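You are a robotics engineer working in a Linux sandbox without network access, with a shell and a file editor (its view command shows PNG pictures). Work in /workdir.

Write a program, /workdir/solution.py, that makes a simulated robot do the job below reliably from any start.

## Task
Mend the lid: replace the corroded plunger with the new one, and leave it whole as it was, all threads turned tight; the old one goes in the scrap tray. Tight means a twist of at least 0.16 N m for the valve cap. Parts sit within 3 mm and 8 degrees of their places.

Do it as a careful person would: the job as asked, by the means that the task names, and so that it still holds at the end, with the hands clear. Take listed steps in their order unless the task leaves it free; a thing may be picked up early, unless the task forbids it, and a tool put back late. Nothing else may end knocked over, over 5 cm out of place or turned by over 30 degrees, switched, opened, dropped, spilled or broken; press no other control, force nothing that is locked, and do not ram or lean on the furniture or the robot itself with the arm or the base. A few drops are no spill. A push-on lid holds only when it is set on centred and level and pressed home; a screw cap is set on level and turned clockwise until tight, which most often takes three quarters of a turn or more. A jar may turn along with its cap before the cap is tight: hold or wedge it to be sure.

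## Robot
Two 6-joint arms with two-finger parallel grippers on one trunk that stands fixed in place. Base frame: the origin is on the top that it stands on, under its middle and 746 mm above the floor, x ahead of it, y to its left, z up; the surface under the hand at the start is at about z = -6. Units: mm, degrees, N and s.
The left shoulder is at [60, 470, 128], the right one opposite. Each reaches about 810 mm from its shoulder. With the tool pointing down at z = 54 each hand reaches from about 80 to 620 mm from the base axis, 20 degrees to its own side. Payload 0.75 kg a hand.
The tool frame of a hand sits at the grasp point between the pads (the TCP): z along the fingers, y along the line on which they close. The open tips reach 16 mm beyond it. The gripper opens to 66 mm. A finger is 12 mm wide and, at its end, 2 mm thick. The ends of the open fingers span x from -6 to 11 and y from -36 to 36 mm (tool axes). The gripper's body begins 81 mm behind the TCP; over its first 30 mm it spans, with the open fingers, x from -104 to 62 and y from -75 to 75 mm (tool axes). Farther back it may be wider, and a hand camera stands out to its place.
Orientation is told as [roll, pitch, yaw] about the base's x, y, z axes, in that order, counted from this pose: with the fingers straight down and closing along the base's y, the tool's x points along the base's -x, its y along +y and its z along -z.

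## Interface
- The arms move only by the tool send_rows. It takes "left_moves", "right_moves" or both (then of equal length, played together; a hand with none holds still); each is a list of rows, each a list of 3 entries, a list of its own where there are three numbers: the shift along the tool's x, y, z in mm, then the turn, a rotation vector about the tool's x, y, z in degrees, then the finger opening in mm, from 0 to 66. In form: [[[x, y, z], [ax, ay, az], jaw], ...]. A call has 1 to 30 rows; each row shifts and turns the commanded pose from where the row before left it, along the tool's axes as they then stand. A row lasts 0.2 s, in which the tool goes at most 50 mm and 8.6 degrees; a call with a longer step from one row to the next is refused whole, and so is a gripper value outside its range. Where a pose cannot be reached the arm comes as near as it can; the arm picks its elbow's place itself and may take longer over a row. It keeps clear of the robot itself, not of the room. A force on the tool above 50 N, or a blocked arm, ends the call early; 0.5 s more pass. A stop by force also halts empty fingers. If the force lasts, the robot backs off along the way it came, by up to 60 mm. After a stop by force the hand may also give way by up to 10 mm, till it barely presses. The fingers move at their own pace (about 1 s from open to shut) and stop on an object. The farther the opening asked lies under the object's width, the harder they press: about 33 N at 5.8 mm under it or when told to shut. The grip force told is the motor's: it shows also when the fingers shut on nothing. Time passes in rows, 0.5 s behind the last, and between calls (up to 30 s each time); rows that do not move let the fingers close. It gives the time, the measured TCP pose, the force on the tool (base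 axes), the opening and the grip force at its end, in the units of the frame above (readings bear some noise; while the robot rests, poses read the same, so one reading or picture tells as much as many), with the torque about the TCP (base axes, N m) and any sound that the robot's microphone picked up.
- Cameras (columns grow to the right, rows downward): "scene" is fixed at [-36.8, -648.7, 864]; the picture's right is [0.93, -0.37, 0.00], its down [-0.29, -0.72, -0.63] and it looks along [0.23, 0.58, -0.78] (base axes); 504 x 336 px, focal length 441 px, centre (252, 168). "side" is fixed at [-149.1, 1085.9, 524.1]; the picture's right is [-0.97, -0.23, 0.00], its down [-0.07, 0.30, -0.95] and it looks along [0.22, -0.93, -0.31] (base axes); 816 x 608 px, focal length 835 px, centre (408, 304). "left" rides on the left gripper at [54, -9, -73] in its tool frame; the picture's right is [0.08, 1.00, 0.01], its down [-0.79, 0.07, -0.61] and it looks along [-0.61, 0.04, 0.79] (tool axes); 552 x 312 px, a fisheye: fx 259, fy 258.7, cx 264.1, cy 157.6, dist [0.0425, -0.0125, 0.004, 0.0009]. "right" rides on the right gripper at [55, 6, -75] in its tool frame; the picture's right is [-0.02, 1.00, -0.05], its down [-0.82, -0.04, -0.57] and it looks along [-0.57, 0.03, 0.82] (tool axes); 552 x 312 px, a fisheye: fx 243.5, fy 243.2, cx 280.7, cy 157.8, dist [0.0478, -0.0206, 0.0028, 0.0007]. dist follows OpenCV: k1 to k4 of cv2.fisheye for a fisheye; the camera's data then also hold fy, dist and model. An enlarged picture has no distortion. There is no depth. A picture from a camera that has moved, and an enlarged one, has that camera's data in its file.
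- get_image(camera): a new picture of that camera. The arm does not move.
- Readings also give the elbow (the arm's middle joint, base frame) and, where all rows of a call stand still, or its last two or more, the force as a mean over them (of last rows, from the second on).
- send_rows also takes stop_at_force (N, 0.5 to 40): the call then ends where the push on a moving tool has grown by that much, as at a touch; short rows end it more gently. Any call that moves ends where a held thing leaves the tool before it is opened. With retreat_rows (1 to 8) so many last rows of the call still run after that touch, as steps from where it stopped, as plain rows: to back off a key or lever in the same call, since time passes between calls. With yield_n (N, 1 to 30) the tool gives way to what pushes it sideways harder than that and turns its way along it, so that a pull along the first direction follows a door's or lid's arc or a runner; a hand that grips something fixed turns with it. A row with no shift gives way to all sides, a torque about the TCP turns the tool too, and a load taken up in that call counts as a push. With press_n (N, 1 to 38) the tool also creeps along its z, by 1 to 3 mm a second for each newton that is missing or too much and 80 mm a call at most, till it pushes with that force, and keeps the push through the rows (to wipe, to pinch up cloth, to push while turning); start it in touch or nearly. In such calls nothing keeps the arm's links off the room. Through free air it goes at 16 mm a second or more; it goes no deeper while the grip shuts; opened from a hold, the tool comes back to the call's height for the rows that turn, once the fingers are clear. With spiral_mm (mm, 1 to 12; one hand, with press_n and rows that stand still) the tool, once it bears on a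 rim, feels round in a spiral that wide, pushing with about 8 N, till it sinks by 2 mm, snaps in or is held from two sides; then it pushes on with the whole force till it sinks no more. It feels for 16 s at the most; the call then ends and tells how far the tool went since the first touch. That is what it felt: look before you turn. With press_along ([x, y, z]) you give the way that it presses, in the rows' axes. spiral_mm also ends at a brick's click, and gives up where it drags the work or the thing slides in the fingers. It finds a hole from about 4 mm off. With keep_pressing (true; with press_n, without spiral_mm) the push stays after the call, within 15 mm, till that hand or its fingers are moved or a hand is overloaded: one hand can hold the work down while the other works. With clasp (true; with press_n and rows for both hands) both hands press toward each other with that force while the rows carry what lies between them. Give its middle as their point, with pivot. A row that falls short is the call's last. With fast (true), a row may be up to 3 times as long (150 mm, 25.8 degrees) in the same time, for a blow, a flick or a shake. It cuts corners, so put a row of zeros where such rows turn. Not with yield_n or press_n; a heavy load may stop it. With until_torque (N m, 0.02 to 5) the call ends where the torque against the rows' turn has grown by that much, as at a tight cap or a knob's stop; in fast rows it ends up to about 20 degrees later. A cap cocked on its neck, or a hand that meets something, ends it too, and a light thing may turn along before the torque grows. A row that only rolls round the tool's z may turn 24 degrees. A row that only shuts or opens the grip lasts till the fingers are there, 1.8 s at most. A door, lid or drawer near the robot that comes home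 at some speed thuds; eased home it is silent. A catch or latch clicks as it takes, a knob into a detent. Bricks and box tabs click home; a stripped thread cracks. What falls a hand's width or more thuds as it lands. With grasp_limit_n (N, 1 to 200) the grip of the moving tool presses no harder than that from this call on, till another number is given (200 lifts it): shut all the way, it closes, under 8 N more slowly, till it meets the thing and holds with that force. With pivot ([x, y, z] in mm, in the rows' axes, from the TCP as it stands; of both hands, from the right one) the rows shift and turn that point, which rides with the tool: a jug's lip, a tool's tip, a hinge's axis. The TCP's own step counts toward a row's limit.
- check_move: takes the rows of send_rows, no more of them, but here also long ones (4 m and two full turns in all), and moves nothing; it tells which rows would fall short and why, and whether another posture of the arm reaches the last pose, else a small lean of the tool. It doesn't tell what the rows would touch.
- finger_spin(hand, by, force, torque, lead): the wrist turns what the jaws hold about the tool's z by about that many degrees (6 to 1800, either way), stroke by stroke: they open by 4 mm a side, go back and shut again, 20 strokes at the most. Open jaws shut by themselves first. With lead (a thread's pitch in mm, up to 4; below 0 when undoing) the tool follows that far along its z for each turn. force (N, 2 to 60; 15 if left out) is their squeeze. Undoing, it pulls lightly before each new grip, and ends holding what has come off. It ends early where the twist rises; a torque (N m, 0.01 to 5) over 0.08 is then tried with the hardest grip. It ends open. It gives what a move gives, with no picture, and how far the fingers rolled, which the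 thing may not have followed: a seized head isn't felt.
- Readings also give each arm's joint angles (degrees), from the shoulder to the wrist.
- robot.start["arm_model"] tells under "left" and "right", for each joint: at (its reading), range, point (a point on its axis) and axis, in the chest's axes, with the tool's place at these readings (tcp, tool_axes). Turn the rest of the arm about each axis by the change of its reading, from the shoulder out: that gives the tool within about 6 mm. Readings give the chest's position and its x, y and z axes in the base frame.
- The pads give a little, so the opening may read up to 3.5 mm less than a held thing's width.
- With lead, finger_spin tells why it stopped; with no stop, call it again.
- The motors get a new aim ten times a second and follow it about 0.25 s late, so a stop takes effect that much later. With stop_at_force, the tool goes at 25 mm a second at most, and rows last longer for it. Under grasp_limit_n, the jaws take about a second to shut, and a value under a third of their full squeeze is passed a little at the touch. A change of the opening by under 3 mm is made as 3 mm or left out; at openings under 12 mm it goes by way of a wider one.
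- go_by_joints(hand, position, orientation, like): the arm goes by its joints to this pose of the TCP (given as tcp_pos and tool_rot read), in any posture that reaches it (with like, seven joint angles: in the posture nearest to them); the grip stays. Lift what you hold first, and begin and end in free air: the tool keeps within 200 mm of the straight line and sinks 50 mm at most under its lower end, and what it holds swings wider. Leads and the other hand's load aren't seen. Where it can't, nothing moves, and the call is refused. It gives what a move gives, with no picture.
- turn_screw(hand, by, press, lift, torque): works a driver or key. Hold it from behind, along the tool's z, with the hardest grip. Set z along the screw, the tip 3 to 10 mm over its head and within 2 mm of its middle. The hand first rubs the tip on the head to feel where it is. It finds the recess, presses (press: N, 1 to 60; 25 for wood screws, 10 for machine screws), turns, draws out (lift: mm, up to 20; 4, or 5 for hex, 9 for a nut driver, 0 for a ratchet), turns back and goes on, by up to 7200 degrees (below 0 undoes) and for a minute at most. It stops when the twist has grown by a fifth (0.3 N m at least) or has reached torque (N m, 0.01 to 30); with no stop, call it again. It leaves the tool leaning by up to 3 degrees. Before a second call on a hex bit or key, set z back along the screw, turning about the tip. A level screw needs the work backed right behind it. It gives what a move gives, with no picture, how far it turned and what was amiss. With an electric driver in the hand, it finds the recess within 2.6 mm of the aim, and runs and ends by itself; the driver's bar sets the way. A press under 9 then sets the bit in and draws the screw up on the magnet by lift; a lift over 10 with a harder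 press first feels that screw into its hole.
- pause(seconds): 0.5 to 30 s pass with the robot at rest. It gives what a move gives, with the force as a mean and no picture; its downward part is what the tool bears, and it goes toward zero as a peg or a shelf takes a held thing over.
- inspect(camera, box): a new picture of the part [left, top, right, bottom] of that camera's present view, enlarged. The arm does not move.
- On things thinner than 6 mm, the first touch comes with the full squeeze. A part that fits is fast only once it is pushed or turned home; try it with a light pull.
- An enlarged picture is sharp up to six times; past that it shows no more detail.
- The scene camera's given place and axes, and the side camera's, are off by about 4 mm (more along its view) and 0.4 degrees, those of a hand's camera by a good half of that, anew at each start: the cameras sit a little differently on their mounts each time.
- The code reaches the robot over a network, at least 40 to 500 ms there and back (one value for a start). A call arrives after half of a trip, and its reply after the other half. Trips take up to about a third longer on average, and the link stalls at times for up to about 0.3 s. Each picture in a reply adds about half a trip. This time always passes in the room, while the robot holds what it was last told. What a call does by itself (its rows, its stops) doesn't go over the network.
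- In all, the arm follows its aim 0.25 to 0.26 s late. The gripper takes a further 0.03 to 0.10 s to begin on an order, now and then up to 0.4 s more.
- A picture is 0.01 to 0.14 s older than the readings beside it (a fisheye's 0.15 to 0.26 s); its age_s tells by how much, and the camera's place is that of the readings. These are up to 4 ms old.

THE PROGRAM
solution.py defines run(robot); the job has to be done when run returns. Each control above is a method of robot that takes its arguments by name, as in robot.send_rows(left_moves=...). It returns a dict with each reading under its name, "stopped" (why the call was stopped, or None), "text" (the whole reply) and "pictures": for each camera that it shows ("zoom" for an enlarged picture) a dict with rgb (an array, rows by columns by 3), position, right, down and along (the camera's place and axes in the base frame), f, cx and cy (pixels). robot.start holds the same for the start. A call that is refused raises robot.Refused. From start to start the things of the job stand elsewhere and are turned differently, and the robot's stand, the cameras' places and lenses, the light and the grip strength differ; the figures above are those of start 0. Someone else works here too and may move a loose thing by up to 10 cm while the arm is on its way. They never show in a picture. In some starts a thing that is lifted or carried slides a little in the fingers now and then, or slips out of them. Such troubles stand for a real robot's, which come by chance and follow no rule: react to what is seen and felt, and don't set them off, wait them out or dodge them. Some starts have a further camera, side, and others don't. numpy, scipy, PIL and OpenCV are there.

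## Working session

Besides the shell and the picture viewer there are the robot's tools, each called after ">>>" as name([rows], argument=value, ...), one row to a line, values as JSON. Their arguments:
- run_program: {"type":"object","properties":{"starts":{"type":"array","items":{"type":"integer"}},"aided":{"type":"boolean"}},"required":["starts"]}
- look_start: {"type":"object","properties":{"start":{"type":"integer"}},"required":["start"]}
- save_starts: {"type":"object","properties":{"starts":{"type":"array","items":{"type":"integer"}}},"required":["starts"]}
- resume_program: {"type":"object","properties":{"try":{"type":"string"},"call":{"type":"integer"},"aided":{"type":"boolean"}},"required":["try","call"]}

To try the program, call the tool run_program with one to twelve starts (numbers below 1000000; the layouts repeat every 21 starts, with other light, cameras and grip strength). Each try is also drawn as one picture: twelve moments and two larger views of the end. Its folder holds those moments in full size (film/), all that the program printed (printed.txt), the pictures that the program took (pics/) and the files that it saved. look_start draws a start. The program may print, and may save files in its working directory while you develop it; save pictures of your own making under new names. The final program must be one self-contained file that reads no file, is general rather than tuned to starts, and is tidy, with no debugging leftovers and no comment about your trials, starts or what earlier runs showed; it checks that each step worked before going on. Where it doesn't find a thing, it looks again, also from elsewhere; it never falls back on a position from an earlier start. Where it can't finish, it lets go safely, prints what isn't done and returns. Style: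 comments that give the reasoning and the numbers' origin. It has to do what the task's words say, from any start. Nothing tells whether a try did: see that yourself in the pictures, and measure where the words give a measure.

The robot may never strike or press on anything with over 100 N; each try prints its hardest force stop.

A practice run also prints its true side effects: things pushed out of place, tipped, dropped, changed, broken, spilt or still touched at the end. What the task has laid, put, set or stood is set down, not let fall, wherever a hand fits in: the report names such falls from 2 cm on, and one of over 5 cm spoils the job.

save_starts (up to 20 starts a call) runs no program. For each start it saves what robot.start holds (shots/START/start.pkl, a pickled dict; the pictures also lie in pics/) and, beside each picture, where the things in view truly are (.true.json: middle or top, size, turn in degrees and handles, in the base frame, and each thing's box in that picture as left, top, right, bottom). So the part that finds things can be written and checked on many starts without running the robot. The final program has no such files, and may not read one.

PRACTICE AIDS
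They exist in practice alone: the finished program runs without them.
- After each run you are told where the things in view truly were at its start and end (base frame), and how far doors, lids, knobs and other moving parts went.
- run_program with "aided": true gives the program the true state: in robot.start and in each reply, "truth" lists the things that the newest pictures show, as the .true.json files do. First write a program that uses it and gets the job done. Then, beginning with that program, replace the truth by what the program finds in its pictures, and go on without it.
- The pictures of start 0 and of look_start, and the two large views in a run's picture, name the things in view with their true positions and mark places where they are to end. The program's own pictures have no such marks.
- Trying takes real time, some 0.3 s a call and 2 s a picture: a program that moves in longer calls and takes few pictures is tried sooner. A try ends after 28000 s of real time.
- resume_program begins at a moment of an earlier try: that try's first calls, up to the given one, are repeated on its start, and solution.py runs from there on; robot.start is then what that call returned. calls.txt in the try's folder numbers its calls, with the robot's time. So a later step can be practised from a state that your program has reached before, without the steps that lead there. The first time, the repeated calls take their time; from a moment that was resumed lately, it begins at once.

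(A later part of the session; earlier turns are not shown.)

View /workdir/runs/041_start2298/film.png

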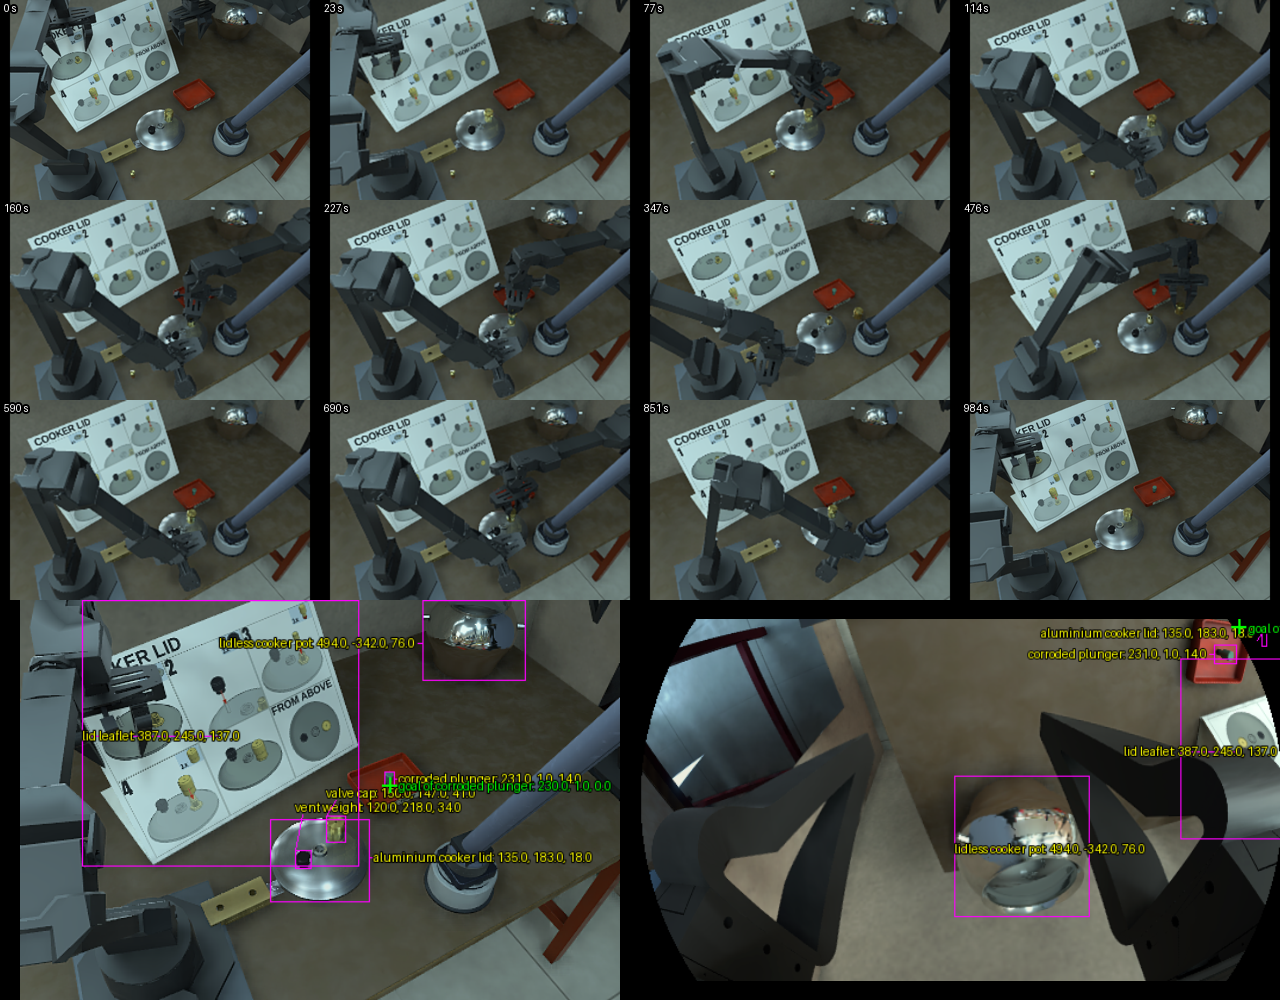

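>>> run_program(starts=[2364,2386,2408,2430,2452,2474,2496,2518,2540])

```text
start 2364: the program ran to its end; ended at 750 s after 600 calls; force stops 0; side effects: none; picture: runs/042_start2364/film.png
truly, at the start (base frame, mm): aluminium cooker lid middle [125.0, -152.0, 16.0], turned -85.0 degrees; vent weight middle [122.0, -117.0, 31.0], turned -85.0 degrees; new plunger middle [108.0, 214.0, 12.0], turned -92.0 degrees; valve cap middle [128.0, -188.0, 37.0], turned -85.0 degrees; scrap top [179.0, -324.0, 0.0], turned -94.0 degrees; lidless cooker pot middle [506.0, -524.0, 77.0], turned -69.0 degrees; scrap tray middle [179.0, -324.0, 7.0], turned -94.0 degrees
truly, at the end (base frame, mm): aluminium cooker lid middle [126.0, -161.0, 16.0], turned -83.0 degrees; vent weight middle [122.0, -126.0, 31.0], turned -83.0 degrees; new plunger middle [131.0, -196.0, 35.0], turned 8.0 degrees; valve cap middle [131.0, -196.0, 37.0], turned 65.0 degrees; corroded plunger middle [177.0, -329.0, 14.0], turned -134.0 degrees; scrap top [179.0, -324.0, 0.0], turned -94.0 degrees; scrap tray middle [179.0, -324.0, 7.0], turned -94.0 degrees; lidless cooker pot middle [506.0, -524.0, 77.0], turned -69.0 degrees
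Done: the new plunger is in, the valve cap is tight, and the corroded plunger is in the scrap tray.

start 2386: the program ran to its end; ended at 873 s after 521 calls; force stops 0; side effects: none; picture: runs/042_start2386/film.png
truly, at the start (base frame, mm): aluminium cooker lid middle [179.0, 93.0, 11.0], turned -38.0 degrees; vent weight middle [151.0, 115.0, 27.0], turned -38.0 degrees; new plunger middle [85.0, 287.0, 5.0], turned 2.0 degrees; valve cap middle [208.0, 71.0, 33.0], turned -38.0 degrees; scrap top [166.0, -203.0, -5.0], turned -92.0 degrees; lidless cooker pot middle [469.0, -308.0, 75.0], turned -104.0 degrees; lid leaflet middle [457.0, 42.0, 119.0], turned -81.0 degrees; scrap tray middle [166.0, -203.0, 1.0], turned -92.0 degrees
truly, at the end (base frame, mm): aluminium cooker lid middle [182.0, 89.0, 11.0], turned -44.0 degrees; vent weight middle [155.0, 115.0, 27.0], turned -44.0 degrees; new plunger middle [209.0, 64.0, 31.0], turned 141.0 degrees; valve cap middle [208.0, 64.0, 33.0], turned 179.0 degrees; corroded plunger middle [174.0, -208.0, 8.0], turned -41.0 degrees; scrap top [166.0, -203.0, -5.0], turned -92.0 degrees; lidless cooker pot middle [469.0, -308.0, 75.0], turned -104.0 degrees; scrap tray middle [166.0, -203.0, 1.0], turned -92.0 degrees
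Done: the new plunger is in, the valve cap is tight, and the corroded plunger is in the scrap tray.

start 2408: the program ran to its end; ended at 640 s after 492 calls; force stops 0; side effects: none; picture: runs/042_start2408/film.png
truly, at the start (base frame, mm): aluminium cooker lid middle [164.0, 88.0, 16.0], turned -169.0 degrees; vent weight middle [202.0, 95.0, 33.0], turned -169.0 degrees; new plunger middle [86.0, 285.0, 9.0], turned -4.0 degrees; valve cap middle [126.0, 81.0, 40.0], turned -79.0 degrees; scrap top [131.0, -157.0, -1.0], turned -108.0 degrees; lid leaflet middle [436.0, 54.0, 135.0], turned -93.0 degrees; scrap tray middle [131.0, -157.0, 6.0], turned -108.0 degrees; lidless cooker pot middle [474.0, -339.0, 75.0], turned -99.0 degrees
truly, at the end (base frame, mm): aluminium cooker lid middle [164.0, 78.0, 16.0], turned -166.0 degrees; vent weight middle [201.0, 87.0, 33.0], turned -166.0 degrees; new plunger middle [126.0, 68.0, 37.0], turned -157.0 degrees; valve cap middle [126.0, 68.0, 40.0], turned 45.0 degrees; corroded plunger middle [135.0, -154.0, 13.0], turned -169.0 degrees; scrap top [131.0, -157.0, -1.0], turned -108.0 degrees; lidless cooker pot middle [474.0, -339.0, 75.0], turned -99.0 degrees; scrap tray middle [131.0, -157.0, 6.0], turned -108.0 degrees; lid leaflet middle [436.0, 54.0, 135.0], turned -93.0 degrees
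Done: the new plunger is in, the valve cap is tight, and the corroded plunger is in the scrap tray.

start 2430: the program ran to its end; ended at 837 s after 558 calls; force stops 0; side effects: none; picture: runs/042_start2430/film.png
truly, at the start (base frame, mm): aluminium cooker lid middle [214.0, -45.0, 18.0], turned -93.0 degrees; vent weight middle [216.0, -6.0, 34.0], turned -93.0 degrees; new plunger middle [101.0, 172.0, 11.0], turned -45.0 degrees; valve cap middle [212.0, -83.0, 42.0], turned 104.0 degrees; scrap top [106.0, -254.0, 0.0], turned -90.0 degrees; lid leaflet middle [418.0, -84.0, 122.0], turned -105.0 degrees; scrap tray middle [106.0, -254.0, 7.0], turned -90.0 degrees; lidless cooker pot middle [395.0, -526.0, 75.0], turned -59.0 degrees
truly, at the end (base frame, mm): aluminium cooker lid middle [206.0, -48.0, 18.0], turned -97.0 degrees; vent weight middle [210.0, -10.0, 34.0], turned -97.0 degrees; new plunger middle [201.0, -86.0, 38.0], turned 106.0 degrees; valve cap middle [201.0, -87.0, 41.0], turned 91.0 degrees; corroded plunger middle [108.0, -266.0, 14.0], turned -86.0 degrees; scrap top [106.0, -254.0, 0.0], turned -90.0 degrees; lidless cooker pot middle [395.0, -526.0, 75.0], turned -59.0 degrees; scrap tray middle [106.0, -254.0, 7.0], turned -90.0 degrees; lid leaflet middle [418.0, -84.0, 122.0], turned -105.0 degrees
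Done: the new plunger is in, the valve cap is tight, and the corroded plunger is in the scrap tray.

start 2452: the program ran to its end; ended at 1119 s after 831 calls; force stops 0; side effects: none; picture: runs/042_start2452/film.png
truly, at the start (base frame, mm): aluminium cooker lid middle [199.0, 105.0, 13.0], turned -121.0 degrees; vent weight middle [218.0, 136.0, 29.0], turned -121.0 degrees; new plunger middle [266.0, 307.0, 7.0], turned -99.0 degrees; valve cap middle [180.0, 73.0, 37.0], turned -127.0 degrees; scrap top [67.0, -126.0, -4.0], turned -102.0 degrees; lidless cooker pot middle [349.0, -325.0, 66.0], turned -62.0 degrees; lid leaflet middle [433.0, 138.0, 126.0], turned -100.0 degrees
truly, at the end (base frame, mm): aluminium cooker lid middle [198.0, 105.0, 13.0], turned -139.0 degrees; vent weight middle [226.0, 129.0, 29.0], turned -139.0 degrees; new plunger middle [170.0, 80.0, 33.0], turned 27.0 degrees; valve cap middle [170.0, 80.0, 36.0], turned -112.0 degrees; corroded plunger middle [74.0, -111.0, 10.0], turned -122.0 degrees; scrap top [67.0, -126.0, -4.0], turned -102.0 degrees; lidless cooker pot middle [349.0, -325.0, 66.0], turned -62.0 degrees; lid leaflet middle [433.0, 138.0, 126.0], turned -100.0 degrees; scrap tray middle [67.0, -126.0, 3.0], turned -102.0 degrees
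Trying again: stopped in row 30 (right hand): the held thing left the tool
Trying again: stopped in row 3 (right hand): the held thing left the tool
Trying again: stopped in row 1 (right hand): the held thing left the tool
Done: the new plunger is in, the valve cap is tight, and the corroded plunger is in the scrap tray.

start 2474: the program ran to its end; ended at 992 s after 579 calls; force stops 0; side effects: none; picture: runs/042_start2474/film.png
truly, at the start (base frame, mm): aluminium cooker lid middle [209.0, 17.0, 10.0], turned -38.0 degrees; vent weight middle [181.0, 38.0, 25.0], turned -38.0 degrees; new plunger middle [30.0, 105.0, 4.0], turned -35.0 degrees; valve cap middle [236.0, -5.0, 31.0], turned -38.0 degrees; scrap top [169.0, -190.0, -5.0], turned -73.0 degrees; lid leaflet middle [435.0, 173.0, 124.0], turned -74.0 degrees; scrap tray middle [169.0, -190.0, 3.0], turned -73.0 degrees; lidless cooker pot middle [525.0, -375.0, 73.0], turned -1.0 degrees
truly, at the end (base frame, mm): aluminium cooker lid middle [204.0, 16.0, 10.0], turned -38.0 degrees; vent weight middle [177.0, 38.0, 25.0], turned -38.0 degrees; new plunger middle [232.0, -5.0, 29.0], turned 70.0 degrees; valve cap middle [232.0, -5.0, 31.0], turned 26.0 degrees; corroded plunger middle [179.0, -192.0, 8.0], turned -40.0 degrees; scrap top [169.0, -190.0, -5.0], turned -73.0 degrees; scrap tray middle [169.0, -190.0, 3.0], turned -73.0 degrees; lidless cooker pot middle [525.0, -375.0, 73.0], turned -1.0 degrees; lid leaflet middle [435.0, 173.0, 124.0], turned -74.0 degrees
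Done: the new plunger is in, the valve cap is tight, and the corroded plunger is in the scrap tray.

start 2496: the program ran to its end; ended at 848 s after 656 calls; force stops 0; side effects: none; picture: runs/042_start2496/film.png
truly, at the start (base frame, mm): aluminium cooker lid middle [145.0, 98.0, 12.0], turned -104.0 degrees; vent weight middle [153.0, 132.0, 27.0], turned -104.0 degrees; new plunger middle [18.0, 136.0, 5.0], turned 161.0 degrees; valve cap middle [136.0, 65.0, 33.0], turned 27.0 degrees; scrap top [91.0, -180.0, -4.0], turned -94.0 degrees; lidless cooker pot middle [427.0, -386.0, 73.0], turned -106.0 degrees; lid leaflet middle [366.0, 78.0, 121.0], turned -94.0 degrees
truly, at the end (base frame, mm): aluminium cooker lid middle [155.0, 72.0, 12.0], turned -102.0 degrees; vent weight middle [162.0, 106.0, 27.0], turned -102.0 degrees; new plunger middle [148.0, 37.0, 31.0], turned 53.0 degrees; valve cap middle [148.0, 38.0, 33.0], turned 109.0 degrees; corroded plunger middle [88.0, -189.0, 9.0], turned -90.0 degrees; scrap top [91.0, -180.0, -4.0], turned -94.0 degrees; lidless cooker pot middle [427.0, -386.0, 73.0], turned -106.0 degrees; scrap tray middle [91.0, -180.0, 3.0], turned -94.0 degrees; lid leaflet middle [366.0, 78.0, 121.0], turned -94.0 degrees
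Done: the new plunger is in, the valve cap is tight, and the corroded plunger is in the scrap tray.

start 2518: the program ran to its end; ended at 944 s after 703 calls; force stops 0; side effects: none; picture: runs/042_start2518/film.png
truly, at the start (base frame, mm): aluminium cooker lid middle [142.0, 56.0, 20.0], turned -78.0 degrees; vent weight middle [134.0, 93.0, 36.0], turned -78.0 degrees; new plunger middle [169.0, -63.0, 13.0], turned 160.0 degrees; valve cap middle [150.0, 20.0, 44.0], turned -178.0 degrees; scrap top [133.0, -202.0, 3.0], turned -78.0 degrees; lid leaflet middle [374.0, 102.0, 136.0], turned -77.0 degrees; scrap tray middle [133.0, -202.0, 10.0], turned -78.0 degrees; lidless cooker pot middle [518.0, -339.0, 74.0], turned -100.0 degrees
truly, at the end (base frame, mm): aluminium cooker lid middle [138.0, 55.0, 20.0], turned -86.0 degrees; vent weight middle [136.0, 93.0, 36.0], turned -86.0 degrees; new plunger middle [141.0, 17.0, 41.0], turned -114.0 degrees; valve cap middle [141.0, 18.0, 43.0], turned -141.0 degrees; corroded plunger middle [135.0, -192.0, 17.0], turned -83.0 degrees; scrap top [133.0, -202.0, 3.0], turned -78.0 degrees; scrap tray middle [133.0, -202.0, 10.0], turned -78.0 degrees; lidless cooker pot middle [518.0, -339.0, 74.0], turned -100.0 degrees; lid leaflet middle [374.0, 102.0, 136.0], turned -77.0 degrees
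Trying again: the new plunger is not where it was
Trying again: the new plunger is not where it was
Done: the new plunger is in, the valve cap is tight, and the corroded plunger is in the scrap tray.

start 2540: the program ran to its end; ended at 910 s after 675 calls; force stops 0; side effects: none; picture: runs/042_start2540/film.png
truly, at the start (base frame, mm): aluminium cooker lid middle [46.0, 147.0, 15.0], turned -85.0 degrees; vent weight middle [43.0, 185.0, 31.0], turned -85.0 degrees; new plunger middle [165.0, 145.0, 8.0], turned 27.0 degrees; valve cap middle [49.0, 109.0, 38.0], turned 15.0 degrees; scrap top [148.0, -8.0, -3.0], turned -153.0 degrees; lid leaflet middle [414.0, 73.0, 120.0], turned -94.0 degrees; scrap tray middle [148.0, -8.0, 4.0], turned -153.0 degrees; lidless cooker pot middle [405.0, -372.0, 67.0], turned -20.0 degrees
truly, at the end (base frame, mm): aluminium cooker lid middle [46.0, 143.0, 15.0], turned -90.0 degrees; vent weight middle [46.0, 180.0, 31.0], turned -90.0 degrees; new plunger middle [47.0, 105.0, 35.0], turned 24.0 degrees; valve cap middle [47.0, 105.0, 38.0], turned -56.0 degrees; corroded plunger middle [143.0, -12.0, 12.0], turned -85.0 degrees; scrap top [148.0, -8.0, -3.0], turned -153.0 degrees; lidless cooker pot middle [405.0, -372.0, 67.0], turned -20.0 degrees; lid leaflet middle [414.0, 73.0, 120.0], turned -94.0 degrees
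Done: the new plunger is in, the valve cap is tight, and the corroded plunger is in the scrap tray.
```

View /workdir/runs/042_start2452/film.png

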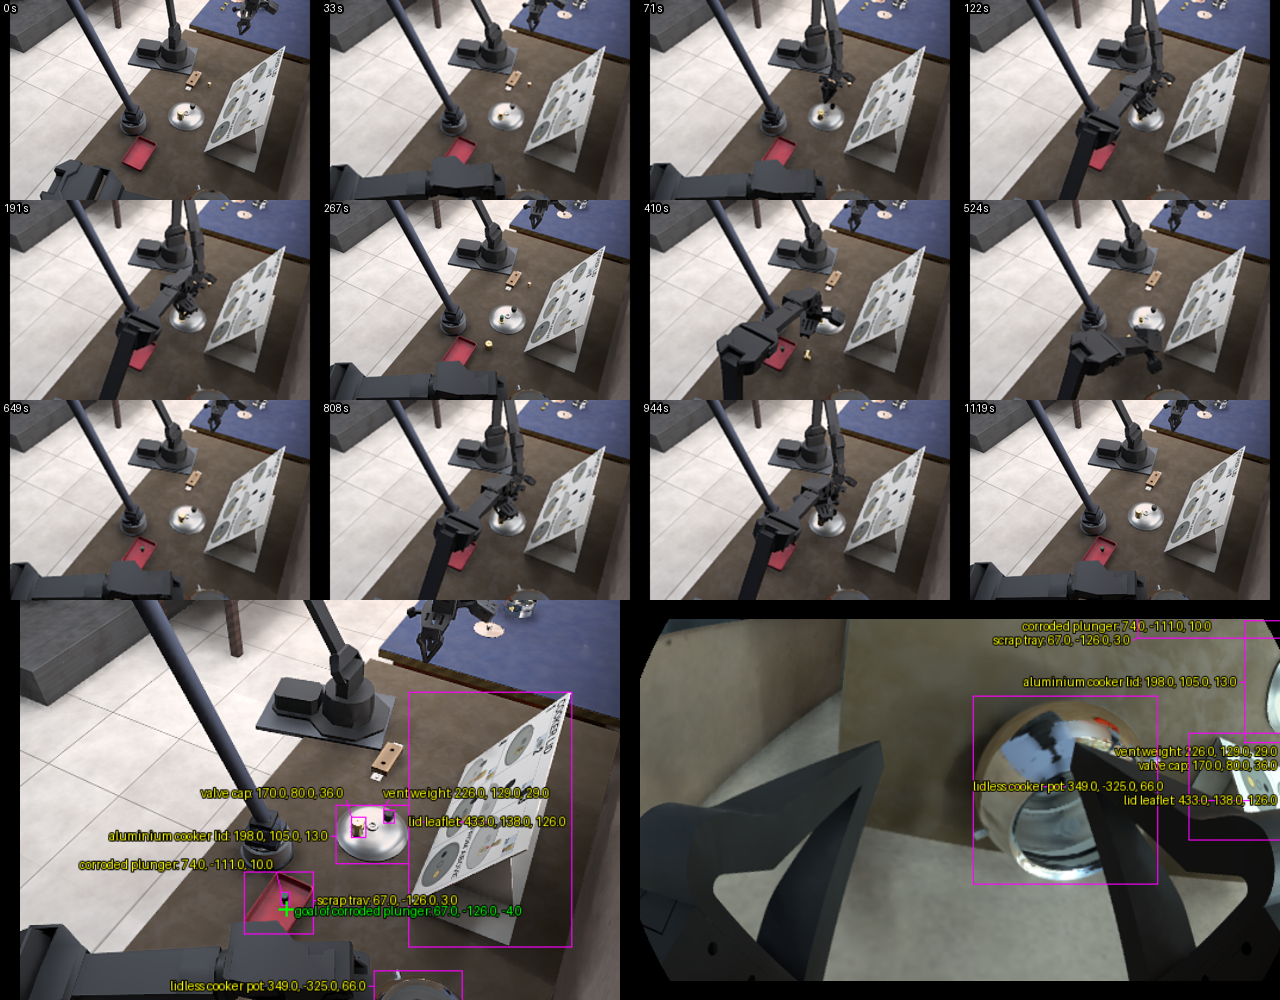

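```bash
cd /workdir && md5sum solution.py && grep -c -E "dbg|truth|open\(" solution.py; tail -14 solution.py
```

```text
a089f89aa745c9049b719de7b19f62fa  solution.py
0
                    hand.release()
                hand.park()


def run(robot):
    job = Job(robot)
    try:
        job.do()
        print("Done: the new plunger is in, the valve cap is tight, and the corroded plunger is in the scrap tray.")
    except (Trouble, robot.Refused) as trouble:
        print(f"Not done: {trouble}.")
    job.finish()
    if not job.tight:
        print("; ".join(f"the {part.name} is {part.place}" for part in job.parts) + "; the cap has not been tightened.")
```

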